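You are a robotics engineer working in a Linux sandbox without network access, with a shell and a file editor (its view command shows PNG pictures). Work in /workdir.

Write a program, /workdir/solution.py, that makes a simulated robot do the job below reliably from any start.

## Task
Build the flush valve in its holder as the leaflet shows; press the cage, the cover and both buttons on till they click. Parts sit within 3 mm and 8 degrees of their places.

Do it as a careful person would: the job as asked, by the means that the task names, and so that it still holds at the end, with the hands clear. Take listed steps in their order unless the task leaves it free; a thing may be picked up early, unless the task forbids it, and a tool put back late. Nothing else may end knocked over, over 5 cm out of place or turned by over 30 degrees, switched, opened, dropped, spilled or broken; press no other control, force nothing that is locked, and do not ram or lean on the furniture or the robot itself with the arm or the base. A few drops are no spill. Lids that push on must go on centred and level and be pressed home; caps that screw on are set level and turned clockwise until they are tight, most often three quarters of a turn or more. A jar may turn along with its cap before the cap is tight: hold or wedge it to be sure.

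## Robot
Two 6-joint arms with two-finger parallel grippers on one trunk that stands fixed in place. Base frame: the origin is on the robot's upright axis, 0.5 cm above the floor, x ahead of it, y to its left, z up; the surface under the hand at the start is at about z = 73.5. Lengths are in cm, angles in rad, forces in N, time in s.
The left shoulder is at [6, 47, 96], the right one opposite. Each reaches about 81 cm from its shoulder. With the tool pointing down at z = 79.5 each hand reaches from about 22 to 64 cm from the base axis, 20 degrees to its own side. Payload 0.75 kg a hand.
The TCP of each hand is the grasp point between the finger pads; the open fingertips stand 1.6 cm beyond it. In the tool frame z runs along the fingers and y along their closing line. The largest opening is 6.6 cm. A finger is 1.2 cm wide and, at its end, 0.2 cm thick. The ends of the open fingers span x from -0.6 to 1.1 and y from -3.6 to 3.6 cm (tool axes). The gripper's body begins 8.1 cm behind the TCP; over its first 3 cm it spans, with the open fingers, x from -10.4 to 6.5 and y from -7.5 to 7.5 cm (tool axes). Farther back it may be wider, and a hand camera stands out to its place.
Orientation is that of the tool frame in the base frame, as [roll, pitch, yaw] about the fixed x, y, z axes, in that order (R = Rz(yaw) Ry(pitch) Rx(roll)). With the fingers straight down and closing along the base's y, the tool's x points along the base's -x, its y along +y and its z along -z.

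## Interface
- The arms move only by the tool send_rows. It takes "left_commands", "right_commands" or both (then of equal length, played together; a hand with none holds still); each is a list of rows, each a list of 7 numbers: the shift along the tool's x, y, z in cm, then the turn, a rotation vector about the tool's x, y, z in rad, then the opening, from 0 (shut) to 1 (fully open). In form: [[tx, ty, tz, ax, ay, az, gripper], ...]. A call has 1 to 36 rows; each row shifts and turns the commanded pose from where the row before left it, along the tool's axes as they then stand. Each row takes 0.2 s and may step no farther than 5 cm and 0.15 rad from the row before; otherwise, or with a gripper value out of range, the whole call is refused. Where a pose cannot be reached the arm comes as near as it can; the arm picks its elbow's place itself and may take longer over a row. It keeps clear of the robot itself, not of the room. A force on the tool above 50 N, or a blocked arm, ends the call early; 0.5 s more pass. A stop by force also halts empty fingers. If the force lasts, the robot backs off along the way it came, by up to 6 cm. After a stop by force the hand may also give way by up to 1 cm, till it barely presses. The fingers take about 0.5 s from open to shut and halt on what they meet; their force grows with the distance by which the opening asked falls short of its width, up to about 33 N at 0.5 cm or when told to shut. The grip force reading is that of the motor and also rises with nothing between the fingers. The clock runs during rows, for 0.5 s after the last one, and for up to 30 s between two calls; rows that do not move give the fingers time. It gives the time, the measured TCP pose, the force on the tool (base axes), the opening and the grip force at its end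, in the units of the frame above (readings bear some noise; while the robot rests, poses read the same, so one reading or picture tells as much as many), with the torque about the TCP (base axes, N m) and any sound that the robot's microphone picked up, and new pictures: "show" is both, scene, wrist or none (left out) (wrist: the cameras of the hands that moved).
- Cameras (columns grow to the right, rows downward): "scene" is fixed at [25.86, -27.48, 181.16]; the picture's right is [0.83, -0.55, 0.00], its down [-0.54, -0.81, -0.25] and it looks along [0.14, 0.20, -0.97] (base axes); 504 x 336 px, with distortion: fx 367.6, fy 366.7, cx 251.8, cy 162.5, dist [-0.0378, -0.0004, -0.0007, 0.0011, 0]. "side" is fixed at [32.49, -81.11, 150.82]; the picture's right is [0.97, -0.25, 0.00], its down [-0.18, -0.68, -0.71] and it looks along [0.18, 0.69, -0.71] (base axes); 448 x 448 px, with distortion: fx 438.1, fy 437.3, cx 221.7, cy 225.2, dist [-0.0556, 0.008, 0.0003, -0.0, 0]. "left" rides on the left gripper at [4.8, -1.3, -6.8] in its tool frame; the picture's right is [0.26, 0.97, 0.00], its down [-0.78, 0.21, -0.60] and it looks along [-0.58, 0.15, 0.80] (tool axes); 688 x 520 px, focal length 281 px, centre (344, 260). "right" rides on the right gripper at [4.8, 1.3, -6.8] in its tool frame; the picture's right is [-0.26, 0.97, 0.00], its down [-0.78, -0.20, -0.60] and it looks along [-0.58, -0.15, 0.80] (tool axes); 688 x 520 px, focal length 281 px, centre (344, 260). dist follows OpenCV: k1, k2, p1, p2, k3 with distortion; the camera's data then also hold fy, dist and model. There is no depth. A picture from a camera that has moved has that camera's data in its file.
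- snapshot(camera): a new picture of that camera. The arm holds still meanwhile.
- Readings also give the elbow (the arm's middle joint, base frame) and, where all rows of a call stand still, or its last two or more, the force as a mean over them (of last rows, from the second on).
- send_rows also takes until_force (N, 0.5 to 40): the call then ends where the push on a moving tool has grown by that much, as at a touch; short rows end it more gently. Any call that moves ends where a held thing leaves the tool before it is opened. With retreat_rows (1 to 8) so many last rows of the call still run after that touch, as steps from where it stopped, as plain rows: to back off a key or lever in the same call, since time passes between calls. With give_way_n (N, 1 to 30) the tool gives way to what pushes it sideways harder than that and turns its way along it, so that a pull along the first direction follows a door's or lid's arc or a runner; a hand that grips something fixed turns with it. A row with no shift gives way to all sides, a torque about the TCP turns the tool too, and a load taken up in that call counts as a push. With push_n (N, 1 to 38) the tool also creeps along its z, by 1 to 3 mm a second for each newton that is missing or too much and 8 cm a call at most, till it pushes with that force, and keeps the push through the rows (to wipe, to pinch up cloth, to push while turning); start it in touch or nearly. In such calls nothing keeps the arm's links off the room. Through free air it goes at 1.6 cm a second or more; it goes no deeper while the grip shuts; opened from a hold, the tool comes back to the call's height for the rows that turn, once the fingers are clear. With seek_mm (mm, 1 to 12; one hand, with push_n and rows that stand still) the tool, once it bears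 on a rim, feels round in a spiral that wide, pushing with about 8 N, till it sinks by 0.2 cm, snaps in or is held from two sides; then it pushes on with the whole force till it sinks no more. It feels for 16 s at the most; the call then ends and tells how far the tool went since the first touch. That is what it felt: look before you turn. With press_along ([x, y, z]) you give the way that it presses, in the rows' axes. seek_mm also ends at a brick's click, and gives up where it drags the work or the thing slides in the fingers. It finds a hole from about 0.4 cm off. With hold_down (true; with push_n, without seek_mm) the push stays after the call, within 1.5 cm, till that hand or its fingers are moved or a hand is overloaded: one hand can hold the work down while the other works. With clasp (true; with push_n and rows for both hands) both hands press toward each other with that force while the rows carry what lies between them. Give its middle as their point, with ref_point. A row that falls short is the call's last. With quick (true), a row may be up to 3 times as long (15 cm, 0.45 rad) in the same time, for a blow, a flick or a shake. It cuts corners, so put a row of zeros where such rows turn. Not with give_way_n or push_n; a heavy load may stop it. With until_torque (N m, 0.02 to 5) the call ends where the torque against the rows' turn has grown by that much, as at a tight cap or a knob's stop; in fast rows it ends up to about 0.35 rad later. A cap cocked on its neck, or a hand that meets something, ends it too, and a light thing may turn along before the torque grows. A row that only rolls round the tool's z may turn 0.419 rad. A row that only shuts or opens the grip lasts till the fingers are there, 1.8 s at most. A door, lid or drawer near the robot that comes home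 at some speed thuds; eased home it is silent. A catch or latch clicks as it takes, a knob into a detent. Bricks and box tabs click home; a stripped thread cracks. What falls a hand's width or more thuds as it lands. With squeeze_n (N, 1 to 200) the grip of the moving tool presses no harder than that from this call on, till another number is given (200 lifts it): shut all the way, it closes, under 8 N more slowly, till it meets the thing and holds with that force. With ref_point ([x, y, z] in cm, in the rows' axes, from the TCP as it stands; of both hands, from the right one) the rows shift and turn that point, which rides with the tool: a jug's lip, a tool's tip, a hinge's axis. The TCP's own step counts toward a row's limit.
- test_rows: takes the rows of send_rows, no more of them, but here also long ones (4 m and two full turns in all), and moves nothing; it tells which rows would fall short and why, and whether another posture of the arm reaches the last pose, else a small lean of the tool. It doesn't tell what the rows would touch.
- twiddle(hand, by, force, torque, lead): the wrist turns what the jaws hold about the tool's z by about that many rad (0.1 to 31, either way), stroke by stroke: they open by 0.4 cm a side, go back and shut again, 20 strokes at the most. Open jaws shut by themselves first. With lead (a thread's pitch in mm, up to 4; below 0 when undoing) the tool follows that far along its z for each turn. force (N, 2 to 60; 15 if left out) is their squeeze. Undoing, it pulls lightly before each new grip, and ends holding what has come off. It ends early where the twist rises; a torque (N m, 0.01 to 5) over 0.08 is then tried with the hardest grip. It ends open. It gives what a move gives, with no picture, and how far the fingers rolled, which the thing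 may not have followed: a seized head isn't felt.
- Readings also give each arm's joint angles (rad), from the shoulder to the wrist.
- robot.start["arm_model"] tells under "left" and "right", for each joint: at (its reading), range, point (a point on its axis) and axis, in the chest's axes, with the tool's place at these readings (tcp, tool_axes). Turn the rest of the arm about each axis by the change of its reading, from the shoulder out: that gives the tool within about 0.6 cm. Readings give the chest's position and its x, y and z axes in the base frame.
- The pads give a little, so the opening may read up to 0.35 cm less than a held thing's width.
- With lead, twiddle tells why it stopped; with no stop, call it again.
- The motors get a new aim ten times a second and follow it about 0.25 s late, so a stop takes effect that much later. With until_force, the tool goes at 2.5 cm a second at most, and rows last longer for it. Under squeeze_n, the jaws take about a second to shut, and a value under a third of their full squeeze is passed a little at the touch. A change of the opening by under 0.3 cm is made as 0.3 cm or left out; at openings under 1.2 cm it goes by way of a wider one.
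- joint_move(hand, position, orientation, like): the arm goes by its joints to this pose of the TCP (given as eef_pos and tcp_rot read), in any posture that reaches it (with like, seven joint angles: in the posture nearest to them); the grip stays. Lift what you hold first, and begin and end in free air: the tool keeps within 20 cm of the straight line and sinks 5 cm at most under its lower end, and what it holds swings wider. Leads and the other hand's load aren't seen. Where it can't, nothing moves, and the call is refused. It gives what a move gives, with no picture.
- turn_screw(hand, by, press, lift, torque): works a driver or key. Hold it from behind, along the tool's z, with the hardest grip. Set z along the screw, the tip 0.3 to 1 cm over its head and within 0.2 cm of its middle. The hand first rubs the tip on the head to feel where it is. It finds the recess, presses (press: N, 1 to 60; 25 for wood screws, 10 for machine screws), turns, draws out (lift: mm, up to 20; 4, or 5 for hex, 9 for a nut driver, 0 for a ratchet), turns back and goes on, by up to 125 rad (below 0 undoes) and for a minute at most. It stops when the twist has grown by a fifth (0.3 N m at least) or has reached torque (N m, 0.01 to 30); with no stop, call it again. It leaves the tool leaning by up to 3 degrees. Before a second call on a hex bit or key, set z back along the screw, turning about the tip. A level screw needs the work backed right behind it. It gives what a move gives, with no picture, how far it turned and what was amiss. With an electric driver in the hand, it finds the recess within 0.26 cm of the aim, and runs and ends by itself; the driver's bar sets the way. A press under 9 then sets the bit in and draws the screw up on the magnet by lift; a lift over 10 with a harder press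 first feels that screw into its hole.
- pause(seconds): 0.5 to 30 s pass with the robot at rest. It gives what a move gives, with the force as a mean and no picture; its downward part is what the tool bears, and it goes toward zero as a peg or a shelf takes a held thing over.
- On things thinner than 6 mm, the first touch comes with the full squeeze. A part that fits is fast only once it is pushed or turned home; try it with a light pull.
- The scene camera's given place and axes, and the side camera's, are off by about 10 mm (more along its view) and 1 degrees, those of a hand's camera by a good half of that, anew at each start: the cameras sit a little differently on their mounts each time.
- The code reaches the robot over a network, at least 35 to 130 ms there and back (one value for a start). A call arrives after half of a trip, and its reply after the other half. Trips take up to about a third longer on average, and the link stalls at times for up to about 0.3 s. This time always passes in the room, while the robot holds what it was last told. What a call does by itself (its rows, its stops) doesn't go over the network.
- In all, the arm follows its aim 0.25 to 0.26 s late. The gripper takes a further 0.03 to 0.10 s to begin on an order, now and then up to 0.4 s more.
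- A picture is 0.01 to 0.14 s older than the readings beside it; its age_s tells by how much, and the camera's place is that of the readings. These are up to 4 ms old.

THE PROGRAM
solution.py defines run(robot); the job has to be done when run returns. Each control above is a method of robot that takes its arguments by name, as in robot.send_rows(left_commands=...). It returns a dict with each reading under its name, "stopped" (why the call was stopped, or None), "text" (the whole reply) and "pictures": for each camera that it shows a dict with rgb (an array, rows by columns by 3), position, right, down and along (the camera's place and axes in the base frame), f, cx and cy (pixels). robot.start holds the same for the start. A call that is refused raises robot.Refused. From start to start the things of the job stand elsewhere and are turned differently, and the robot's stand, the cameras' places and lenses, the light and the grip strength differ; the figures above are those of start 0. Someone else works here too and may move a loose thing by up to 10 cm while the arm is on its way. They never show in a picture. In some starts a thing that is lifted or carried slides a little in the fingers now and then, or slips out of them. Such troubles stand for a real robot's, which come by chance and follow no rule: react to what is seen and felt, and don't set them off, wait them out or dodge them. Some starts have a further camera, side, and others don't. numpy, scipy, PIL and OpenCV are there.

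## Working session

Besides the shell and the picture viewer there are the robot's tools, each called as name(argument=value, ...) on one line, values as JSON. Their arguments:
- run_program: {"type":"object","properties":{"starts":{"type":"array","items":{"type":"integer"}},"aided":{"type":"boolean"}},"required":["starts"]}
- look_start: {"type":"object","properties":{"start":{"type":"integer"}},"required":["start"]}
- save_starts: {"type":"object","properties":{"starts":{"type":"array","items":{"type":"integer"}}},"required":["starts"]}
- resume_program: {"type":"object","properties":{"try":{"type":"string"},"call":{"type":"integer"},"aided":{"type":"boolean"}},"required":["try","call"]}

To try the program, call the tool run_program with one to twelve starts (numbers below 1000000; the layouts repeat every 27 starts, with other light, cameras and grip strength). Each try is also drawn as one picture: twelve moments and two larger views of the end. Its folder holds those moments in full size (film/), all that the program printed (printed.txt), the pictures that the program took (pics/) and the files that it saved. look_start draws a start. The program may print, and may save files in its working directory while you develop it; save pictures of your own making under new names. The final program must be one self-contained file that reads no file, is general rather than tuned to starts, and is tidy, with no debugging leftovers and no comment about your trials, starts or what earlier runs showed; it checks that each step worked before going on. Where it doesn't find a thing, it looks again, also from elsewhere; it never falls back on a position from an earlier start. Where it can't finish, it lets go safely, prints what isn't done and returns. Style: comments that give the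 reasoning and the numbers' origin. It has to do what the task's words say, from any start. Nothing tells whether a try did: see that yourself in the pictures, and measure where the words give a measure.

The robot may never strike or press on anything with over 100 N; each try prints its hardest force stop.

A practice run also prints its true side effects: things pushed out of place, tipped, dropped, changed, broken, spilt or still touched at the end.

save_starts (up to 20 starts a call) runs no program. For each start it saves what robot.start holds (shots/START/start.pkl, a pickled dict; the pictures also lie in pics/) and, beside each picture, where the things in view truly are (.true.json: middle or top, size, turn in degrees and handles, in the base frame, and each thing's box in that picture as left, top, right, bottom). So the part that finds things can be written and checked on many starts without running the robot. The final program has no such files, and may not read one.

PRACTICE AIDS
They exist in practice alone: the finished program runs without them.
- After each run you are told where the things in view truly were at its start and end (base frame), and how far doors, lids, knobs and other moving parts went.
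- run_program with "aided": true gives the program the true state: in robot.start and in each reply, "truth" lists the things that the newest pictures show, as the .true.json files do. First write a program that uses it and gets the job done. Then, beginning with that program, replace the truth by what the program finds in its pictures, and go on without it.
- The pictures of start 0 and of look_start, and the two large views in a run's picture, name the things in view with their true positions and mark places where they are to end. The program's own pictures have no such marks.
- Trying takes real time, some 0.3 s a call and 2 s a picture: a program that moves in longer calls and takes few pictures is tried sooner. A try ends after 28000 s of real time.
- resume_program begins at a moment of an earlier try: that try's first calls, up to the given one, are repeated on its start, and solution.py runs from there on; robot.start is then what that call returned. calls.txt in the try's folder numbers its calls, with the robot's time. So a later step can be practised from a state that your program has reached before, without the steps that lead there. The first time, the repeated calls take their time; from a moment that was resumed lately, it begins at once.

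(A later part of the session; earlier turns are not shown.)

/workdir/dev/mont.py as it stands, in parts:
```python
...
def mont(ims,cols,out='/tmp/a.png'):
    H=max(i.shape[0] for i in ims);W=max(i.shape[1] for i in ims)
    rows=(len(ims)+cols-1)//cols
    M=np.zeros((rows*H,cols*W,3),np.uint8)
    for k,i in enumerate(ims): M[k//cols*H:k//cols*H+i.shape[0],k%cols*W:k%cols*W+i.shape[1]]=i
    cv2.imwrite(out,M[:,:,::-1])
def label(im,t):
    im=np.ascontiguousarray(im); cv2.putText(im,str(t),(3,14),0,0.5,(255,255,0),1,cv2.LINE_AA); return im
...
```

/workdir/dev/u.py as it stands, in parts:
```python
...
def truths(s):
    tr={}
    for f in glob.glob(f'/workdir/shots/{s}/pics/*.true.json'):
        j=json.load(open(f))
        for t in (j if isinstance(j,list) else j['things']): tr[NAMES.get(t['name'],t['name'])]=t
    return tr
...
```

```bash
cd /workdir && cat dev/replay.py && ls runs | tail -30
```

```text
"""replays the survey of an unaided run from its saved pictures"""
from u import *
import j_scout,g_sight,i_arm,builtins
from j_scout import *
builtins.note=lambda *a:None
def replay(run,shot):
    d=sorted(glob.glob(f'/workdir/runs/*{run}'))[-1]
    fs=[f for f in sorted(glob.glob(d+'/pics/*.json'),key=lambda f:int(os.path.basename(f).split('_')[0])) if not os.path.basename(f).startswith('000')]
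    def pic(f):
        j=json.load(open(f));j['rgb']=cv2.imread(f[:-4]+'png')[:,:,::-1];return j
    class R:
        start=pickle.load(open(f'/workdir/shots/{shot}/start.pkl','rb'))
        def snapshot(s,camera):
            f=fs.pop(0);assert camera in f;return dict(pictures={camera:pic(f)})
    for h in SHOULDER: R.start['pictures'][h]=pic(d+f'/pics/000_{h}.json')
    def move_to(s,T,margin=0): s.world.gap[s.side]=s.opening*6.6
    Arm.move_to=move_to
    w=World();pl=Planner(w);arms={}
    for h in SHOULDER: arms[h]=Arm(R(),pl,arms,h)
    sights=[];rd=Sight.read
    def read(s,*a,**k): rd(s,*a,**k);sights.append(s);print(len(sights)%10,s.side[0],[(n,w.pose(n)[:2,3].round(),round(s.fits[n].merit,2),round(s.fits[n].amount),n in s.seen,n in w.missing,round(w.trust[n],2)) for n in s.fits if n=='big button'])
    Sight.read=read
    sc=Scout(w,pl,arms);sc.survey(R.start);sc.find(set(PARTS));Sight.read=rd;pickle.dump(sights[-1],open("/tmp/sight.pkl","wb"))
    print({n:sum(n in s.seen for s in sights[-10:]) for n in PARTS})
if __name__=='__main__': replay(*sys.argv[1:])
035_start327
035_start328
035_start329
035_start330
035_start331
035_start332
035_start333
035_start334
036_start14
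036_start15
036_start16
036_start17
036_start18
036_start19
036_start20
036_start21
036_start22
036_start23
036_start24
036_start25
038_start104
038_start131
038_start14
038_start23
038_start353
038_start41
038_start48
038_start50
038_start68
038_start77
```

```bash
cd /workdir && cat src/h_plan.py
```

```text
from g_sight import *  #DEV


# ---------------------------------------------------------------------------
# Planning: which hand takes a part how, where it changes its grip, from where
# the other hand watches, and the way through the air.
# ---------------------------------------------------------------------------
# Costs are in the units of strain(); setting a part down and taking it again is worth this many.
REGRIP = 2.0
# Open fingers stand this much wider than their part: several times the arm's scatter on each side.
SPARE = 1.8
# A part this near to its place's axis is on its way in, or lies on its lead-in.
OVER_PLACE = 1.5
# The line of sight, in a hand's camera, through the half of its picture that the fingers leave free.
BESIDE_FINGERS = unit(np.array([0, -0.42, 1]))
# A grip is an index into the table of azimuths and tilts; kind is the part or the twin of it whose table is meant.
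Move = collections.namedtuple("Move", "side kind grip end final threaded")


def crowding(distance, least, ample):
    """0 with ample room, 1 at the least that will do, infinite below."""
    return np.where(distance < least, np.inf, (np.maximum(ample - distance, 0) / (ample - least)) ** 2)


def backed_off(T, share=1.0):
    """A tool pose on the way to or from a grip: up, and back along the fingers."""
    return raised(T @ frame(-4 * share * UP), 3 * share)


def lowest(poses, points):
    """The heights of a frame's points over the table, for a stack of its poses."""
    return poses[..., 2, :3] @ points.T + poses[..., 2, 3:]


def place_of(world, part):
    """Where a part belongs, going by where its host has come to sit, or is going to."""
    if world.loose(part.host):
        return place_of(world, PARTS[part.host]) @ frame(part.place * world.scale)
    T = world.pose(part.host) @ frame(part.place * world.scale)
    if part.host == "cage":
        # The cage has no direction of its own.
        T = T @ frame(R=rot_z(yaw_of(inverse(T) @ world.pose("seat"))))
    if part.host == "pipe":
        # A pipe that stands too high counts against the funnel, and is pressed home along with it.
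        T = raised(T, -misfit(world, PARTS["pipe"])[2])
    return T


def misfit(world, part):
    """Shift and turn from a part's place to where it is."""
    T = world.pose(part.name)
    return offset(part.turned_like(place_of(world, part), T), T)


class Planner:
    def __init__(self, world):
        self.world = world
        self.table = []
        self.penalties = collections.defaultdict(lambda: np.zeros((len(SHOULDER), *TILTS.shape)))

    def shun(self, move):
        """Makes a grip that failed, and those like it, dearer for the next plan."""
        unlike = np.hypot(wrap(AZIMUTHS - AZIMUTHS[move.grip]) / 2, wrap(TILTS - TILTS[move.grip])) / (12 * DEG)
        self.penalties[move.kind][list(SHOULDER).index(move.side)] += np.exp(-unlike ** 2)

    def obstacles(self, without=()):
        """Surface points of the things that aren't in a hand."""
        world = self.world
        return np.concatenate([np.empty((0, 3))] + [
            apply(world.pose(name), SHAPES[name].skin * world.scale) for name in world.things
            if name not in without and world.parent[name] not in SHOULDER])

    def arm_points(self, side):
        return np.concatenate([apply(T, shape.skin) for name, (shape, T, _) in self.world.solids().items()
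                               if name.startswith(side) or self.world.parent.get(name) == side]
                              + [apply(self.world.pose(side), hand_shapes(WIDEST)[2].corners)])

    def bodies(self, side, q):
        """The shapes of hand and forearm, each with its poses at a stack of joint angles."""
        links = [self.world.pose(side + " shoulder") @ F for F in joint_frames(q + self.world.value[side + " offsets"])]
        return (hand_shapes(WIDEST)[2], links[5]), (LINK, links[2])

    def arm_room(self, side, q, points):
        return np.min([shape.distance(poses, points) for shape, poses in self.bodies(side, q)], 0)

    def arm_gaps(self, side, goal):
        """How far an arm stays from the other one, at each step of the direct way to some joint angles."""
        return self.arm_room(side, np.linspace(self.world.joints[side], goal, 15), self.arm_points(OTHER[side]))

    def body_room(self, side, tools, hand):
        """The hand must clear the robot's body both truly and by the readings, which the robot goes by."""
        return np.minimum(body_room(inverse(self.world.pose("robot")) @ tools, hand),
                          body_room(SHOULDER[side] @ tool_at(self.world.joints_for(side, tools)), hand))

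    def grips(self, part):
        """The tool in the part's frame, for each azimuth and tilt."""
        scale, axes = self.world.scale, leaning(AZIMUTHS, TILTS, part.slant)
        return frame(part.grip_points * scale, axes) @ frame(part.aside * scale - PAD)

    def opening(self, half_width):
        return min(2 * half_width * self.world.scale + SPARE, WIDEST)

    @functools.lru_cache(maxsize=None)
    def grip_costs(self, part):
        """Infinite where anything but the pads would touch the part."""
        costs, grips = np.full(AZIMUTHS.shape, np.inf), self.grips(part)
        for half_width in np.unique(part.half_widths):
            these = part.half_widths == half_width
            hand = hand_shapes(2 * half_width * self.world.scale + 0.6)[2]
            costs[these] = np.where(hand.distance(grips[these], part.shape.skin * self.world.scale) > 0.22, 0, np.inf)
        # What is right before the hand's lens runs out of the picture, and is placed poorly.
        from_lens = KDTree(part.shape.skin * self.world.scale).query((grips @ frame(LENS))[..., :3, 3])[0]
        return costs + part.cocking + 2 * crowding(from_lens, 1.5, 5)

    def reach_costs(self, side, part, pose, obstacles=None, heights=(0.0,), push=0, askew=False):
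        """The cost of each grip on a part at a pose, and at heights above it.

        push is a force that the joints must have room to aim for; askew allows grips that aren't square to the part.
        """
        tools = pose @ self.grips(part)
        q = [self.world.joints_for(side, T) for T in (tools, raised(tools, heights[-1]), backed_off(tools))]
        costs = self.grip_costs(part) + np.max(strain(np.array(q)), 0)
        if push:
            costs += crowding(HIGHEST[1] - (q[0] - push * levers(q[0]) / STIFFNESS)[..., 1], 2 * DEG, 6 * DEG)
        costs += 3 * part.askew + part.half_widths if askew else np.where(part.askew, np.inf, 0)
        # With the camera on top the hand hides the work from the other one.
        costs += 0.5 * (tools[..., 2, 0] > 0.2)
        # Pads that close on a slant set a round part rolling when they lose it.
        costs += 4 * tools[..., 2, 1] ** 2
        for half_width in np.unique(part.half_widths):
            hand = hand_shapes(self.opening(half_width))[2]
            these = (part.half_widths == half_width) & np.isfinite(costs)
            # Only the fingertips may come close to the table; the grip is then taken a little higher.
            room, tips = lowest(tools[these], hand.corners), hand.corners[:, 2] > 1
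            costs[these] += 0.3 * crowding(room[:, tips].min(-1), -0.1, 0.3) + crowding(room[:, ~tips].min(-1), 0.8, 3)
            these &= np.isfinite(costs)
            costs[these] += 2 * crowding(np.min([self.body_room(side, backed_off(tools[these], share), hand)
                                                 for share in (0, 0.6, 1.2)], 0), 0.4, 2)
            these &= np.isfinite(costs)
            if obstacles is not None and these.any():
                near = obstacles[length(obstacles - pose[:3, 3]) < 26]
                shut = hand_shapes(2 * half_width * self.world.scale)[2]
                room = ([shut.distance(raised(tools[these], h), near) for h in heights]
                        + [hand.distance(backed_off(raised(tools[these], heights[0]), s), near) for s in (0, 0.4, 1)])
                costs[these] += 2.5 * crowding(np.min(room, 0), 0, 2.5) + 12 * crowding(np.min(room, 0), 0, 0.4)
                if push:
                    # Fingers that come to rest on a neighbour take the push off the part.
                    costs[these] += 1.5 * (shut.distance(raised(tools[these], -0.25), near) < 0)
        return costs

    def free_spots(self, part):
        """Roomy places on the table to set a part down: near either arm, and between them."""
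        spots = np.stack(np.meshgrid(np.arange(26, 56, 2.0), np.arange(-40, 41, 2.0)), -1).reshape(-1, 2)
        known = ConvexHull(self.table).equations
        spots = spots[np.max(spots @ known[:, :2].T + known[:, 2], 1) < 0]
        others = self.obstacles((part.name,))[::3, :2]
        room = np.array([length(others - spot).min() for spot in spots])
        room -= length((part.shape.skin - part.shape.middle)[:, :2]).max()
        picks = {int(np.argmax(np.minimum(room, 7) - 0.25 * length(spots - wish) - 99 * (room < 2)))
                 for wish in ((30, 0), (36, 12), (36, -12), (38, 26), (38, -26))}
        return spots[[k for k in picks if room[k] >= 2]]

    def fetch_costs(self, kinds, obstacles):
        T = self.world.pose(kinds[0].name)
        return np.array([[self.reach_costs(side, kind, T, obstacles, askew=True) for side in SHOULDER]
                         + self.penalties[kind] for kind in kinds])

    def shadowed(self, part):
        """Whether the growing valve will make a loose part much harder to reach than it is now."""
        world, earlier = self.world, STEPS[:STEPS.index(part)]
        valve = np.concatenate([apply(place_of(world, p), p.shape.skin * world.scale) for p in earlier])
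        # Its points are scattered by 8 mm, as the survey may be some millimetres off.
        valve += 0.8 * rot_z(np.arange(len(valve)))[:, 0]
        later = self.fetch_costs([part], np.r_[valve, self.obstacles([p.name for p in (part, *earlier)])]).min()
        worth = later - 2 * REGRIP
        return worth > 0 and self.fetch_costs([part, *part.makeshifts], self.obstacles((part.name,))).min() < worth

    def fetch(self, part):
        """A grip that only brings a part nearer and turns it toward upright; where that ends is left open."""
        kinds = [part, *part.makeshifts]
        costs = self.fetch_costs(kinds, self.obstacles((part.name,)))
        # Near the table the tool tilts 45 degrees either way; the rest of a grip's tilt stays with the part.
        costs += 15 * np.maximum(np.abs(TILTS - 5 * DEG) - 45 * DEG, 0)
        k, side, *grip = np.unravel_index(costs.argmin(), costs.shape)
        note("plan", part.name, side, "askew", k, AZIMUTHS[tuple(grip)] / DEG, "tilt", TILTS[tuple(grip)] / DEG, costs.min((1, 2, 3)))  #DEV
        move = Move(list(SHOULDER)[side], kinds[k], tuple(grip), None, False, False)
        return move if np.isfinite(costs.min()) else None

    def next_move(self, part):
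        """The first leg of a part's cheapest way to its place: side, grip, and where that leg ends.

        It ends at the place itself, or where the part is set down to be taken differently; a part
        that is taken before its turn has to be set down.
        """
        world, sides = self.world, list(SHOULDER)
        goal, early, obstacles = place_of(world, part), part.name != world.in_work, self.obstacles((part.name,))

        def costs(pose, *more):
            return np.array([self.reach_costs(side, part, pose, *more) for side in sides])

        if part.reversible:
            # Of a lying part's two like ends, the one nearer to the robot is to go up.
            T = world.pose(part.name)
            nearest = min((S[:3, 3] for S in SHOULDER.values()), key=lambda p: length(p - T[:3, 3]))
            if T[:3, 2] @ (nearest - T[:3, 3]) < 0:
                world.relabel(part.name, about(part.shape.middle * world.scale, rot_x(np.pi)))
        T = world.pose(part.name)
        start = costs(T, obstacles) + self.penalties[part]
        # A part that is on its way in is pushed on as it sits; it is neither turned nor set down.
        # One that has tipped over on a short lead-in is lifted off like a loose one.
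        tipped = part.entries[0] < 3 and goal[:3, 2] @ T[:3, 2] < np.cos(20 * DEG)
        threaded = not world.loose(part.name) and length(offset(goal, T)[:2]) < OVER_PLACE and not tipped
        goal = part.turned_like(goal, T) if threaded else goal
        # Fitting needs more care than fetching. Turns that leave the part looking the same will do.
        exact = 1.5 * costs(goal, obstacles, np.linspace(0.8, part.entries[0] + 2.5, 3), HARDEST_PUSH * part.tight)
        # A hand that comes from the other arm's side leaves that one little room to watch.
        fingers = (goal @ self.grips(part))[..., :2, 2]
        exact += [np.maximum(fingers @ unit((goal - SHOULDER[OTHER[side]])[:2, 3]), 0) ** 2 for side in sides]
        turns = np.arange(0, len(AZIMUTHS), len(AZIMUTHS) // (1 if threaded else part.folds or len(AZIMUTHS)))
        turned = np.array([np.roll(exact, -k, 1) for k in turns])
        stops = []
        if early or not threaded and np.min(start + turned.min(0)) > start.min() + exact.min() + REGRIP:
            # It may be set down upright or, if it lies on its side, on that side again.
            rests = [np.eye(3)] + [T[:3, :3]] * bool(world.loose(part.name) and abs(T[2, 2]) < 0.5)
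            stops = [part.resting(rot_z(yaw) @ rest, spot, world.scale) for spot in self.free_spots(part)
                     for rest in rests for yaw in np.arange(12) * 30 * DEG]
        tables, checked = [costs(T) for T in stops], set()
        while True:
            # Cost to go for each grip, over up to three stops; obstacles are only checked on the best route.
            layers = [turned.min(0)]
            for _ in range(3 if stops else 0):
                layers.append(np.min([c + np.min(c + layers[-1]) + REGRIP for c in tables], 0))
            totals = start + layers
            totals[0] += np.inf if early else 0
            if np.isinf(totals.min()):
                return None if threaded else self.fetch(part)
            depth, *grip = np.unravel_index(totals.argmin(), totals.shape)
            first = grip = tuple(grip)
            route = []
            for layer in layers[:depth][::-1]:
                route.append(int(np.argmin([c[grip] + np.min(c + layer) for c in tables])))
                grip = np.unravel_index(np.argmin(tables[route[-1]] + layer), layer.shape)
            if checked.issuperset(route):
                break
            for k in set(route) - checked:
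                tables[k] = costs(stops[k], obstacles)
            checked.update(route)
        note("plan", part.name, sides[first[0]], "tilt", round(TILTS[first[1:]] / DEG), "stops", depth, "costs", start[first], layers[depth][first])  #DEV
        spin = AZIMUTHS[turns[turned[(slice(None), *first)].argmin()], 0]
        end = stops[route[0]] if route else goal @ frame(R=rot_z(spin))
        return Move(sides[first[0]], part, first[1:], end, not route, threaded)

    def next_press(self, part):
        """The hand, and its pose, for pressing on the top of a part where it stands."""
        T, obstacles, kind = self.world.pose(part.name), self.obstacles((part.name,)), part.from_above
        costs = self.penalties[kind] + [self.reach_costs(side, kind, T, obstacles, push=HARDEST_PUSH)
                                        for side in SHOULDER]
        side, *grip = np.unravel_index(costs.argmin(), costs.shape)
        note("plan press", part.name, side, TILTS[tuple(grip)] / DEG, costs.min((1, 2)))  #DEV
        return Move(list(SHOULDER)[side], kind, tuple(grip), T, True, True) if np.isfinite(costs.min()) else None

    def refuge(self, side, part):
        """Where over the table a hand can let go of its part, so that it comes to rest as upright as can be."""
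        world, hand = self.world, hand_shapes(self.world.gap[side] + SPARE)[2]
        grip, leans = inverse(world.value[part.name]), np.arange(-180, 180, 2.5) * DEG
        # The part leans round the pads' closing line.
        turns = rot_y(leans) @ rot_z(np.arctan2(grip[0, 1], grip[1, 1]))
        poses = np.array([part.resting(R, np.zeros(2), world.scale) for R in turns])
        # Let go, it tips on as long as that lowers its centre of mass; 5 degrees are kept in hand.
        level = lowest(poses, part.shape.skin.mean(0)[None] * world.scale)[:, 0]
        ends = np.arange(len(leans))
        for _ in leans:
            ends = (ends + np.argmin([level.take(ends + k, mode="wrap") for k in (-1, 0, 1)], 0) - 1) % len(leans)
        tilt = np.max([np.roll(np.abs(leans[ends]), k) for k in (-2, 0, 2)], 0)
        drop = np.maximum(0.9 - lowest(poses @ grip, hand.corners[hand.corners[:, 2] < 1]).min(-1), 0)
        drop = np.maximum(drop, 0.1 - lowest(poses @ grip, hand.corners).min(-1))
        fall = drop + level - level[ends]
        # Hard parts would bounce from higher up.
        gentle = (drop < 2 + 2 * part.rubber) & (fall < 5 + part.rubber)
        costs = np.where(gentle, 3 * tilt + 0.7 * fall + 0.3 * np.abs(leans), np.inf)
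        best = np.argsort(costs)[:np.isfinite(costs).sum()]
        places = np.array([frame((*spot, 0), rot_z(yaw))
                           for spot in self.free_spots(part) for yaw in np.arange(24) * 15 * DEG])
        for k in best:
            options = places @ raised(poses[k], drop[k])
            tools = options @ grip
            room = np.minimum(hand.distance(tools, self.obstacles()),
                              self.body_room(side, backed_off(tools, 0.5), hand) - 2)
            effort = strain(world.joints_for(side, tools)) + crowding(room, 0.4, 2.5)
            if effort.min() < 2:
                return options[effort.argmin()]
        return None

    def vantage(self, side, point, ray, distances, slopes, busy=(), watched=None):
        """A tool pose from which the hand's camera sees a point along one of its rays.

        slopes are the tool's tilts to try, in degrees; busy are poses that the other hand will take.
        """
        world = self.world
        slopes = np.multiply(slopes, DEG)
        bearing = np.arctan2(*(point - world.pose(side + " shoulder")[:3, 3])[1::-1])
        azimuths = bearing + np.arange(-75, 76, 15) * DEG
        azimuth, tilt, distance = (a.ravel() for a in np.meshgrid(azimuths, slopes, distances))
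        mount = world.value[side + " camera"]
        tools = frame(point, leaning(azimuth, tilt)) @ frame(-mount[:3, 3] - np.outer(distance, mount[:3, :3] @ ray))
        hand = hand_shapes(WIDEST)[2]
        costs = strain(world.joints_for(side, tools)) + 0.1 * distance + 0.5 * np.abs(tilt - slopes[0])
        costs += crowding(np.min([hand.distance(tools, self.obstacles()), lowest(tools, hand.corners).min(-1),
                                  self.body_room(side, tools, hand)], 0), 2.5, 5)
        solids = [solid for name, solid in world.solids().items() if name in PARTS and world.loose(name)]
        if len(busy):
            other = np.concatenate([apply(T, shape.skin) for shape, poses in self.bodies(
                OTHER[side], world.joints_for(OTHER[side], np.array(busy))) for T in poses])
            free = np.isfinite(costs)
            costs[free] += crowding(self.arm_room(side, world.joints_for(side, tools[free]), other), 4, 7)
            # Two views tell most when they cross squarely.
            costs += 1.5 * (unit(tools[:, :2, 1]) @ unit(busy[0][:2, 1])) ** 2
            solids += [(shape, busy[0], 1) for shape in hand_shapes(world.gap[OTHER[side]])[:2]]
        for k in np.flatnonzero(np.isfinite(costs)) if watched is not None else ():
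            back = inverse(tools[k] @ mount)
            hidden = first_hit([(s, back @ T, scale) for s, T, scale in solids], apply(back, watched))[0] < 0.9
            costs[k] += 4 * hidden.mean()
        return tools[costs.argmin()] if np.isfinite(costs.min()) else None

    def way(self, side, goal):
        """Joint angles from here to a goal, or None: all turn evenly, and the shoulder lifts the hand over things."""
        world, start = self.world, self.world.joints[side]
        count = 3 + int(np.max(np.abs(goal - start) * (60, 60, 45, 15, 20, 10)) / 2.5)
        lifts = np.arange(16) * 0.04
        q = np.linspace(start, goal, count)[:, None] - np.outer(lifts, np.eye(6)[1])
        tools = world.tool_at(side, q.reshape(-1, 6))
        things, arm = self.obstacles(), self.arm_points(OTHER[side])
        bodies = [(hand_shapes(max(world.gap[side], 0))[2], tools)]
        for name in world.things:
            if world.parent[name] == side:
                skin = SHAPES[name].skin * world.scale
                bodies.append((Shape(BLACK, blocks=[block(*zip(skin.min(0), skin.max(0)))]), tools @ world.value[name]))
        room = np.min([[shape.distance(T, things), shape.distance(T, arm) - 2, lowest(T, shape.corners).min(-1),
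                        body_room(inverse(world.pose("robot")) @ T, shape)]
                       for shape, T in bodies], (0, 1)).reshape(count, -1)
        toll = 1 + lifts + 3 * np.maximum(3.5 - room, 0) ** 3
        # Cheapest path through the grid of progress and lift; climbing passes every lift on the way.
        level = np.arange(len(lifts))
        total, choices = np.where(level == 0, 0, np.inf), []
        for column in toll:
            summed = np.cumsum(column) - column / 2
            options = total + np.abs(summed[:, None] - summed) + (column[:, None] + column) / 2
            choices.append(options.argmin(1))
            total = options.min(1)
        cells, leave = [], 0
        for k in range(count - 1, -1, -1):
            enter = choices[k][leave]
            cells += [(k, j) for j in np.linspace(leave, enter, abs(enter - leave) + 1).astype(int)]
            leave = enter
        index = tuple(np.transpose(cells[::-1]))
        # It may begin or end in a tight spot, as long as that doesn't get tighter.
        room, tight = room[index], room[index] < 0.2
        excused = [np.cumprod(tight[::way] & (room[::way] > room[::way][0] - 0.5))[::way] for way in (1, -1)]
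        if room.min() < 1.5: note("travel room", room.min(), room[0], room[-1])  #DEV
        return None if np.any(tight & ~np.any(excused, 0)) else q[index]
```

```bash
cd /workdir && time dev/py dev/replay.py 036_start14 14 2>&1 | cut -c1-200 | tail -40; cat runs/036_start14/printed.txt
```

```text
1 l []
2 r []
3 l []
4 r []
5 l []
6 r []
7 l []
8 r []
9 l []
0 r []
1 l []
2 r []
3 l []
4 r []
5 l []
6 r []
7 l []
8 r []
9 l []
0 r []
1 l []
2 r []
3 l []
4 r []
5 l []
6 r []
7 l []
8 r []
9 l []
0 r []
1 l []
2 r []
3 l []
4 r []
5 l []
6 r []
7 r []
within big button 0.99 [ 71.89 -10.21   0.  ] 0.0
confirm big button 0.03 0.7 big button 90.0 0.99
{'holder': 8, 'gasket': 7, 'seat': 6, 'seal': 2, 'tube': 3, 'green float': 4, 'blue float': 7, 'cage': 8, 'pipe': 8, 'cover': 6, 'funnel': 4, 'big button': 1, 'small button': 4}
gasket: it isn't between the fingers
big button: no grip reaches it
big button: no grip reaches it
big button: no grip reaches it
big button: it isn't between the fingers
The valve is built.
real	0m31.866s
user	0m37.648s
sys	0m0.528s
```

```bash
cd /workdir && ls runs/036_start14/pics | grep png | head -40; cat dev/sv.py; cat src/d_robot.py
```

```text
000_left.png
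000_right.png
000_scene.png
000_side.png
004_left.png
007_right.png
010_left.png
013_right.png
015_left.png
018_right.png
020_left.png
023_right.png
026_left.png
028_right.png
031_left.png
035_right.png
037_left.png
040_right.png
042_left.png
045_right.png
047_left.png
050_right.png
052_left.png
054_right.png
057_left.png
059_right.png
062_left.png
064_right.png
067_right.png
070_left.png
074_left.png
078_left.png
081_left.png
084_left.png
089_left.png
092_left.png
093_right.png
097_left.png
098_right.png
107_left.png
# show sights of a run: sv.py RUN n1 n2 ... [-w whole picture] [name to zoom on]
from u import *
a=sys.argv[1:];d=sorted(glob.glob(f'/workdir/runs/*{a[0]}*'))[-1]
S,C=pickle.load(open(d+'/log.pkl','rb'));ims=[]
names=[x for x in a[1:] if x[0].isalpha()];size=[int(x[2:]) for x in a if x.startswith('-s')] or [380]
for n in [int(x) for x in a[1:] if x.isdigit()]:
    s=S[n];rgb=cv2.imread(f'{d}/s{n:03d}.jpg')[:,:,::-1].copy()
    Ps=[] if '-n' in a else list(s['pix'].values());box=[v for k,v in s['pix'].items() if any(k.startswith(x) for x in names)]
    if box: im=overlay(rgb,Ps,size[0],25,box)
    else: im=overlay(rgb,Ps,500,0,[np.array([[0,0],[688,520]])])[61:439]
    ims.append(label(im,f"{n} {s['camera'][0]}"))
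mont(ims,min(len(ims),1540//ims[0].shape[1]))
from c_view import *  #DEV


# ---------------------------------------------------------------------------
# The robot's build: link lengths and joint ranges as in its arm model, the
# hand as in its description and as its own camera shows it.
# ---------------------------------------------------------------------------
SHOULDER = {"left": frame((6, 47, 96)), "right": frame((6, -47, 96))}
OTHER = {"left": "right", "right": "left"}
UPPER_ARM, CRANK = np.hypot(5.955, 30), np.arctan2(5.955, 30)
FOREARM, HAND = 30.0, 19.97
JOINT_AXES = (2, 1, 1, 2, 1, 2)
# The elbow stays 20 degrees short of straight and the wrist 12 degrees, since
# a straight joint would let the arm choose another posture than the planned one.
LOWEST = np.array([-2.0, -1.7, CRANK + 20 * DEG, -2.95, 12 * DEG, -2.95])
HIGHEST = np.array([2.0, 1.2, 2.9, 2.95, 2.1, 2.95])
# A motor's aim may lie beyond these, up to the joint's true end.
AIM_RANGE = (-3.04, -1.8, CRANK + 4 * DEG, -3.04, 2 * DEG, -3.04), (3.04, 1.218, 3.1, 3.04, 2.19, 3.04)
# How hard each joint pulls toward its aim, in N cm per rad (from pressing on a fixed surface).
STIFFNESS = np.array([7600, 26500, 22700, 5000, 10500, 5000])
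# Push fits take up to about 28 N; the robot stops itself at 50 N.
HARDEST_PUSH = 36
WIDEST = 6.6
# The shoulders stand on a deck. The robot keeps its hands off this x and z of the
# deck's front edge, and this far from the shoulders' upright axes (found with test_rows).
DECK, COLUMN = (17.6, 83.2), 9.0
# The middle of the last square centimetre of a finger's pad, in the tool frame.
PAD = np.array([0.34, 0.0, 1.1])
# On the camera's side of the fingers: the corner of their tips, and the middle of their straight edges.
TIP, EDGE = np.array([0.836, 0.0, 1.6]), np.array([1.187, 0.0, -0.2])
# Midway between the two hands' cameras, in the tool frame.
LENS = (4.8, 0.0, -6.8)
DOWN = np.diag([-1.0, 1.0, -1.0])
BLACK = (25, 25, 25)
LINK = Shape(BLACK, blocks=[block((-3.5, 3.5), (-4, 4), (-3, 32))], spacing=1.5)


def joint_frames(q):
    """The frame after each of the six joints, from the shoulder; the last one is the tool's."""
    q = np.moveaxis(q, -1, 0)
    steps = [(0, rot_z(q[0])), (0, rot_y(q[1] + CRANK)), (UPPER_ARM, rot_y(q[2] - CRANK)),
             (FOREARM, rot_z(q[3])), (0, rot_y(q[4])), (HAND, rot_z(q[5]))]
    return list(itertools.accumulate((frame(reach * UP, R) for reach, R in steps), np.matmul))


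def tool_at(q):
    return joint_frames(q)[-1]


def joints_for(T):
    """The joint angles, elbow up, for a tool pose given from the shoulder."""
    wrist = T[..., :3, 3] - HAND * T[..., :3, 2]
    span = length(wrist)
    waist, pitch = np.arctan2(wrist[..., 1], wrist[..., 0]), np.arccos(wrist[..., 2] / span)
    upper, fore = (pitch + side * np.arccos(np.clip((a * a + span ** 2 - b * b) / (2 * a * span), -1, 1))
                   for side, a, b in ((-1, UPPER_ARM, FOREARM), (1, FOREARM, UPPER_ARM)))
    R = rot_y(-fore) @ rot_z(-waist) @ T[..., :3, :3]
    return np.stack([waist, upper - CRANK, fore - upper + CRANK, np.arctan2(R[..., 1, 2], R[..., 0, 2]),
                     tilt_of(R), np.arctan2(R[..., 2, 1], -R[..., 2, 0])], -1)


def levers(q):
    """The lever that the tool's weight has on each joint, signed like the rise it makes."""
    frames = joint_frames(q)
    return np.stack([np.cross(F[..., :3, axis], (frames[-1] - F)[..., :3, 3])[..., 2]
                     for F, axis in zip(frames, JOINT_AXES)], -1)


def jacobian(q):
    """The nudge of the tool, in its own axes, for a turn of each joint."""
    frames = joint_frames(q)
    back = inverse(frames[-1])
    return np.array([adjoint(back @ F)[:, 3 + axis] for F, axis in zip(frames, JOINT_AXES)]).T


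def strain(q):
    """How awkward a posture is: 0 when easy, about 1 for each joint at a limit, infinite beyond."""
    room = np.minimum(q - LOWEST, HIGHEST - q) / (np.array([10, 5, 25, 90, 25, 50]) * DEG)
    return np.where(room.min(-1) < 0, np.inf, np.sum(np.maximum(1 - room, 0) ** 2, -1))


def body_room(poses, shape):
    """How far a solid stays from the deck and the shoulders, for poses in the base frame."""
    room = np.full(len(poses), 9.0)
    near = (poses[:, 0, :3] @ shape.corners.T).min(1) + poses[:, 0, 3] < DECK[0] + 4
    x, y, z = (poses[near, :3, :3] @ shape.skin.T + poses[near, :3, 3:]).transpose(1, 0, 2)
    axis = SHOULDER["left"][:2, 3]
    room[near] = np.minimum(np.maximum(x - DECK[0], z - DECK[1]),
                            np.hypot(x - axis[0], np.abs(y) - axis[1]) - COLUMN).min(1)
    return room


def leaning(azimuth, tilt, slant=0.0):
    """The tool's axes, the fingers tilted from straight down to an azimuth, their closing line on a slant.

    With a positive tilt the hand's camera is underneath.
    """
    return rot_z(azimuth) @ rot_x(slant) @ rot_y(-tilt) @ DOWN


@functools.lru_cache(maxsize=None)
def _hand_shapes(gap):
    finger = block((-1.75, 1.694), (0.435, 2.126), (-2.8, 1.6), (-0.159, 0.836), (0, 0.166))
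    knuckle = block((-2.8, 2.6), (0.7, 3.1), (-8.1, -2.5), (-1.8, 1.8), (0.35, 2.6))
    fingers, knuckles = ([(b + (0, gap / 2, 0)) * (1, side, 1) for side in (1, -1)] for b in (finger, knuckle))
    rest = knuckles + [block((-3.5, 3.5), (-7.5, 7.5), (-11.5, -8.1)),    # rail
                       block((-3.5, 3.5), (-4, 4), (-22, -11.5)),         # motors
                       block((-11.1, -3.5), (-2.3, 2.3), (-14, -9.3))]    # bracket
    camera = block((3.3, 6.5), (-3, 3), (-9.5, -6.3))
    tips = Shape(BLACK, blocks=fingers, spacing=0.12)
    # The fingers' roots lie inside the knuckles, and show no edges.
    tips.creases = tips.creases[tips.points[:, 2] > -2.5]
    return tips, Shape(BLACK, blocks=rest, spacing=1.5), Shape(BLACK, blocks=fingers + rest + [camera], spacing=0.8)


def hand_shapes(gap):
    """The fingers, what else hides things from the hand's camera, and the whole hand."""
    return _hand_shapes(round(float(gap), 2))
```

```bash
cd /workdir && cat dev/u.py; cat dev/syn.py; cat dev/ed.py; cat src/f_world.py
```

```text
import sys; sys.path[:0]=['/workdir/dev','/workdir/src']
import json,os,time,glob,pickle
from mont import *
from h_plan import *
np.set_printoptions(precision=2,suppress=True,linewidth=170)
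NAMES={'tank gasket':'gasket','valve seat':'seat','valve seal':'seal','lift tube':'tube','green float':'green float','blue float':'blue float','overflow pipe':'pipe','overflow funnel':'funnel','valve cage':'cage','top cover':'cover','big button':'big button','small button':'small button'}
def tool(r,h): return frame(r[h+'_eef_pos'],Rotation.from_euler('xyz',r[h+'_tcp_rot']).as_matrix())
def feed(w,r):
    for h in SHOULDER: w.read_arm(h,joints_for(inverse(SHOULDER[h])@tool(r,h)),r[h+'_finger_gap'])
def fresh(r):
    w=World();feed(w,r)
    for h in SHOULDER: w.put(h+' camera',inverse(tool(r,h))@Picture(r['pictures'][h]).given,spread((.35,.35,.7),.4*DEG),h)
    return w
def truths(s):
    tr={}
    for f in glob.glob(f'/workdir/shots/{s}/pics/*.true.json'):
        j=json.load(open(f))
        for t in (j if isinstance(j,list) else j['things']): tr[NAMES.get(t['name'],t['name'])]=t
    return tr
def overlay(rgb,Ps,S=400,pad=15,box=None):
    P=np.concatenate(Ps if box is None else box); lo=P.min(0)-pad;hi=P.max(0)+pad;c=(lo+hi)/2;k=S/(hi-lo).max()
    A=np.array([[k,0,S/2-k*c[0]],[0,k,S/2-k*c[1]]])
    im=cv2.warpAffine((255*(rgb/255)**0.7).astype(np.uint8),A,(S,S),flags=cv2.INTER_CUBIC)
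    for P,col in zip(Ps,[(255,255,0),(0,255,255),(255,0,255),(0,255,0),(255,128,0)]*9):
        for p in P@A[:,:2].T+A[:,2]: cv2.circle(im,tuple((p*16).astype(int)),12,col,-1,cv2.LINE_AA,4)
    return im
def picture_of(d,s): return Picture(dict(rgb=cv2.imread(f"{d}/s{s['n']:03d}.jpg")[:,:,::-1],f=s['f'],cx=s['centre'][0],cy=s['centre'][1],position=(0,0,0),right=(1,0,0),down=(0,1,0),along=(0,0,1)))
def true_world(w,tr):
    tr={NAMES.get(k,k):t for k,t in tr.items()}
    k=(tr['pipe']['size'][2]+tr['seat']['size'][2]+tr['cage']['size'][2])/(12.08+11.67+9.06)
    z=np.mean([t['centre'][2]-t['size'][2]/2 for n,t in tr.items() if n in PARTS and n!='cage'])
    w.put('scale',np.array([k]),np.eye(1)*.002**2);w.put('robot',frame(-z*UP),spread((0,0,.02),0))
    for n,t in tr.items():
        if n in PARTS and n!='cage':
            T=PARTS[n].resting(rot_z(t['yaw']*DEG),np.array(t['centre']),k);w.put(n,T,w.footing(PARTS[n],T,.03,.3*DEG));w.missing.discard(n)

def load_run(run):
    d=sorted(glob.glob(f'/workdir/runs/*{run}'))[-1]
    return (d,*pickle.load(open(d+'/log.pkl','rb')))
def world_of(s,after=True):
    import copy
    w=World();w.__dict__.update(copy.deepcopy(s['before']))
    if after: w.__dict__.update(copy.deepcopy(s['after']))
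    return w
def planner_of(S,n=-1):
    w0=world_of(S[29]);pl=Planner(world_of(S[n]));pl.table=[w0.pose(k)[:2,3] for k in w0.things+list(SHOULDER)]
    return pl
from u import *
import copy
_S=load_run('035_start324')[1]
def scene(work,holder,yaw=-90,keep=()):
    """world just before the part `work` is begun, all later parts removed"""
    s=next(s for s in _S if s['before'].get('in_work')==work)
    pl=planner_of(_S,s['n']);w=pl.world
    w.value['holder']=frame((*holder,0),rot_z(yaw*DEG))
    for n in PARTS:
        if w.loose(n) and n!=work and n not in keep: del w.value[n]
    return pl
def lay(pl,name,xy,yaw,rest=0):
    p=PARTS[name];T=p.resting(rot_z(yaw*DEG)@p.rests[rest],np.array(xy,float),pl.world.scale);pl.world.value[name]=T;return T
HOLDERS={0:(49.3,-7.6,-85),1:(47.8,-0.3,-88),2:(49.1,-4.4,-93),3:(53.7,7.4,-95),4:(47.4,-0.9,-90),5:(47.2,9.4,-83),6:(49.9,-4.2,-95),7:(48.3,2.3,-88),8:(49.8,1.4,-87),9:(52.9,3.6,-89),10:(47.8,1.7,-87),14:(47.4,9.7,-91),15:(49.8,15.7,-82),16:(47.4,5.5,-84),17:(52.9,4.2,-87),18:(52.9,2.3,-94),19:(50.9,3.8,-83),20:(49.2,-5.6,-94),21:(50.8,8.3,-92),22:(51.6,4,-85),23:(52,13.4,-91),24:(51.2,3.2,-88),25:(49.8,11.3,-84)}
for s,r in ((11,'033_start281'),(12,'034_start309'),(13,'034_start310')):
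    t=load_run(r)[1][-1]['truth'];HOLDERS[s]=(*t['tank gasket']['centre'][:2],t['valve seat']['yaw'])
def layout(work,s,rng=None):
    pl=scene(work,HOLDERS[s][:2],HOLDERS[s][2]);w=pl.world;tr=truths(s)
    w.value['robot']=frame(-(tr['gasket']['centre'][2]-.4)*UP)
    for h in SHOULDER:
        w.value[h+' shoulder']=SHOULDER[h];w.value[h]=frame()
        w.value[h+' offsets']=np.zeros(6) if rng is None else rng.normal(size=6)*np.repeat([.3*DEG,2.5*DEG],3)
    return pl,tr
import glob
def rep(mod,*pairs):
    f=glob.glob(f'/workdir/src/{mod}*.py')[0] if '/' not in mod else mod
    s=open(f).read()
    for a,b in zip(pairs[::2],pairs[1::2]):
        assert s.count(a)==1,(s.count(a),a)
        s=s.replace(a,b)
    open(f,'w').write(s)
def between(mod,a,b,new):
    f=glob.glob(f'/workdir/src/{mod}*.py')[0];s=open(f).read()
    assert s.count(a)==1,(s.count(a),a)
    i=s.index(a);j=s.index(b,i+len(a)) if b else len(s)
    open(f,'w').write(s[:i]+new+s[j:])
from e_parts import *  #DEV


# ---------------------------------------------------------------------------
# What is believed about the room: one Kalman filter over the arms' errors, the
# cameras' mounts, the kit's scale and every part's pose. Its frame is the base
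# frame lowered onto the table top.
# ---------------------------------------------------------------------------
# What is left of a tool's error once its arm's constant errors are known.
PLAY = spread(0.05, 0.15 * DEG)


class World:
    """Named poses, each given in its parent's frame, and named numbers, with one covariance."""

    def __init__(self):
        self.value, self.parent, self.slot, self.prior = {}, dict.fromkeys(PARTS), {}, {}
        self.joints, self.gap = {}, {}
        self.missing, self.trust = set(PARTS), dict.fromkeys(PARTS, 1.0)
        # A click that is heard is put down to the part in work.
        self.in_work, self.clicked, self.handled = None, set(), set()
        self.cov = np.zeros((0, 0))
        self.put("scale", np.ones(1), np.eye(1) * 0.04 ** 2)
        # The description puts the table at about 73.5, give or take a centimetre or so.
        self.put("robot", frame(-73.5 * UP), spread((0, 0, 1.2), 0))
        for side, shoulder in SHOULDER.items():
            self.put(side + " shoulder", shoulder, spread((0.4, 0.3, 0.15), 0.3 * DEG), "robot")
            self.put(side + " offsets", np.zeros(6), spread(0.5 * DEG, 3 * DEG))
            self.put(side, frame(), PLAY, side + " shoulder")

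    @property
    def scale(self):
        return self.value["scale"][0]

    @property
    def things(self):
        return [name for name in PARTS if name in self.value]

    def loose(self, name):
        return name != "holder" and self.parent[name] is None

    def footing(self, part, T, shift, angle):
        """The doubt about a part on the table: it may be shifted, turned or rolled, but it touches.

        One that fell near the holder may also lie on its plate, 6 mm higher, or lean on it.
        """
        perched = part.name in self.handled and SHAPES["holder"].distance(
            self.pose("holder")[None], apply(T, part.shape.skin))[0] < 0.5
        lift, lean = (0.4, 10 * DEG) if perched else (0.02, 0.004)
        A = adjoint(inverse(T) @ frame(apply(T, part.shape.middle)))
        rolls = part.folds in (0, 4)
        return A @ spread((shift, shift, lift), (lean, lean, angle)) @ A.T + spread(0, UP * angle * rolls)

    def put(self, name, value, cov, parent=None):
        """Sets an unknown afresh, forgetting what was known of it."""
        if name not in self.slot:
            self.slot[name] = slice(len(self.cov), len(self.cov) + len(cov))
            self.cov = np.pad(self.cov, (0, len(cov)))
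        self.value[name], self.parent[name], self.prior[name] = value, parent, cov
        self.loosen(name, cov, keep=0)

    def loosen(self, name, cov, keep=1.0):
        slot = self.slot[name]
        self.cov[slot] *= keep
        self.cov[:, slot] *= keep
        self.cov[slot, slot] += cov

    def start_over(self):
        """Keeps all values, but is only twice as sure of each as when it was first set."""
        for name, cov in self.prior.items():
            self.loosen(name, cov / 4, keep=0)

    def read_arm(self, side, q, gap):
        """Takes new readings; the play is a new one once the joints have turned by some 15 degrees."""
        keep = np.exp(-length(q - self.joints.get(side, q)) / 0.25)
        self.value[side] = nudge(keep * offset(frame(), self.value[side]))
        self.loosen(side, (1 - keep ** 2) * PLAY, keep)
        self.joints[side], self.gap[side] = q, gap

    def locate(self, name):
        """A frame's pose, and how it is nudged by a change of each unknown."""
        if name is None:
            return frame(), np.zeros((6, len(self.cov)))
        T, J = self.locate(self.parent[name])
        if name in SHOULDER:
            q = self.joints[name] + self.value[name + " offsets"]
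            T, J = T @ tool_at(q), adjoint(inverse(tool_at(q))) @ J
            J[:, self.slot[name + " offsets"]] += jacobian(q)
        J = adjoint(inverse(self.value[name])) @ J
        J[:, self.slot[name]] += np.eye(6)
        return T @ self.value[name], J

    def pose(self, name):
        return self.locate(name)[0]

    def hand_over(self, name, parent):
        """Lets a thing ride on another parent from now on, where it is."""
        (T, J), (P, K) = self.locate(name), self.locate(parent)
        self.value[name], self.parent[name] = inverse(P) @ T, parent
        change = np.eye(len(self.cov))
        change[self.slot[name]] = J - adjoint(inverse(T) @ P) @ K
        self.cov = change @ self.cov @ change.T

    def relabel(self, name, motion):
        """Swaps a part's frame for another in which the part looks the same."""
        self.value[name] = self.value[name] @ motion
        slot, A = self.slot[name], adjoint(inverse(motion))
        self.cov[slot] = A @ self.cov[slot]
        self.cov[:, slot] = self.cov[:, slot] @ A.T

    def seen_from(self, camera, name):
        """A thing's pose in a camera, and how a Fit's seven unknowns depend on those of the filter."""
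        (T, J), (C, K) = self.locate(name), self.locate(camera)
        J = np.r_[J - adjoint(inverse(T) @ C) @ K, np.zeros((1, len(self.cov)))]
        J[6, self.slot["scale"]] = name not in SHOULDER
        return inverse(C) @ T, J

    def learn(self, J, fit):
        reach = self.cov @ J.T
        change = reach @ fit.pull
        self.cov -= reach @ np.linalg.solve(np.eye(7) + fit.information @ (J @ reach + fit.slack),
                                            fit.information) @ reach.T
        self.cov = (self.cov + self.cov.T) / 2
        # The filter is linear: correcting an arm by an angle leaves errors of about its square, 40 cm out.
        bend = sum(np.sum(change[self.slot[side + " offsets"]] ** 2) for side in SHOULDER)
        for name, value in self.value.items():
            step = change[self.slot[name]]
            self.value[name] = value @ nudge(step) if value.ndim == 2 else value + step
            if value.ndim == 2 and self.parent[name] in (None, "robot"):
                self.loosen(name, spread(40 * bend, bend))

    def tool_at(self, side, q):
        """Where the tool truly is when the joints read q."""
        return self.pose(side + " shoulder") @ tool_at(q + self.value[side + " offsets"]) @ self.value[side]

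    def joints_for(self, side, T):
        """What the joints read when the tool truly is at T."""
        T = inverse(self.pose(side + " shoulder")) @ T @ inverse(self.value[side])
        return joints_for(T) - self.value[side + " offsets"]

    def solids(self):
        """Everything that can hide something, by name: shape, pose and scale."""
        found = {name: (SHAPES[name], self.pose(name), self.scale) for name in self.things}
        for side, q in self.joints.items():
            fingers, rest, _ = hand_shapes(self.gap[side])
            links = self.pose(side + " shoulder") @ np.array(joint_frames(q))
            found.update({side: (fingers, self.pose(side), 1), side + " hand": (rest, self.pose(side), 1),
                          side + " upper arm": (LINK, links[1], 1), side + " forearm": (LINK, links[2], 1)})
        return found
```

```bash
cd /workdir && cat > /tmp/m.py <<'E'
from u import *
tr=truths(14);print(tr['big button'])
p=np.array(tr['big button']['centre'])
ims=[]
for f in sorted(glob.glob('/workdir/runs/036_start14/pics/0[0-5]*.json')):
    if 'scene' in f or 'side' in f or 'true' in f: continue
    j=json.load(open(f));im=cv2.imread(f[:-4]+'png')[:,:,::-1].copy()
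    d=p-np.array(j['position']);c=np.array([d@j['right'],d@j['down'],d@j['along']])
    uv=j['f']*c[:2]/c[2]+(j['cx'],j['cy'])
    if c[2]>0: cv2.circle(im,tuple(uv.astype(int)),25,(255,255,0),2)
    ims.append(label(cv2.resize(im,(344,260),interpolation=cv2.INTER_AREA),os.path.basename(f)[:-5]))
mont(ims[:20],4)
E
dev/py /tmp/m.py
```

```text
{'name': 'big button', 'centre': [19.6, -10.5, 74.5], 'size': [2.3, 3.3, 1.4], 'yaw': 141.0, 'tilt': 0, 'foot_top_z': [73.9, 75.2]}
```

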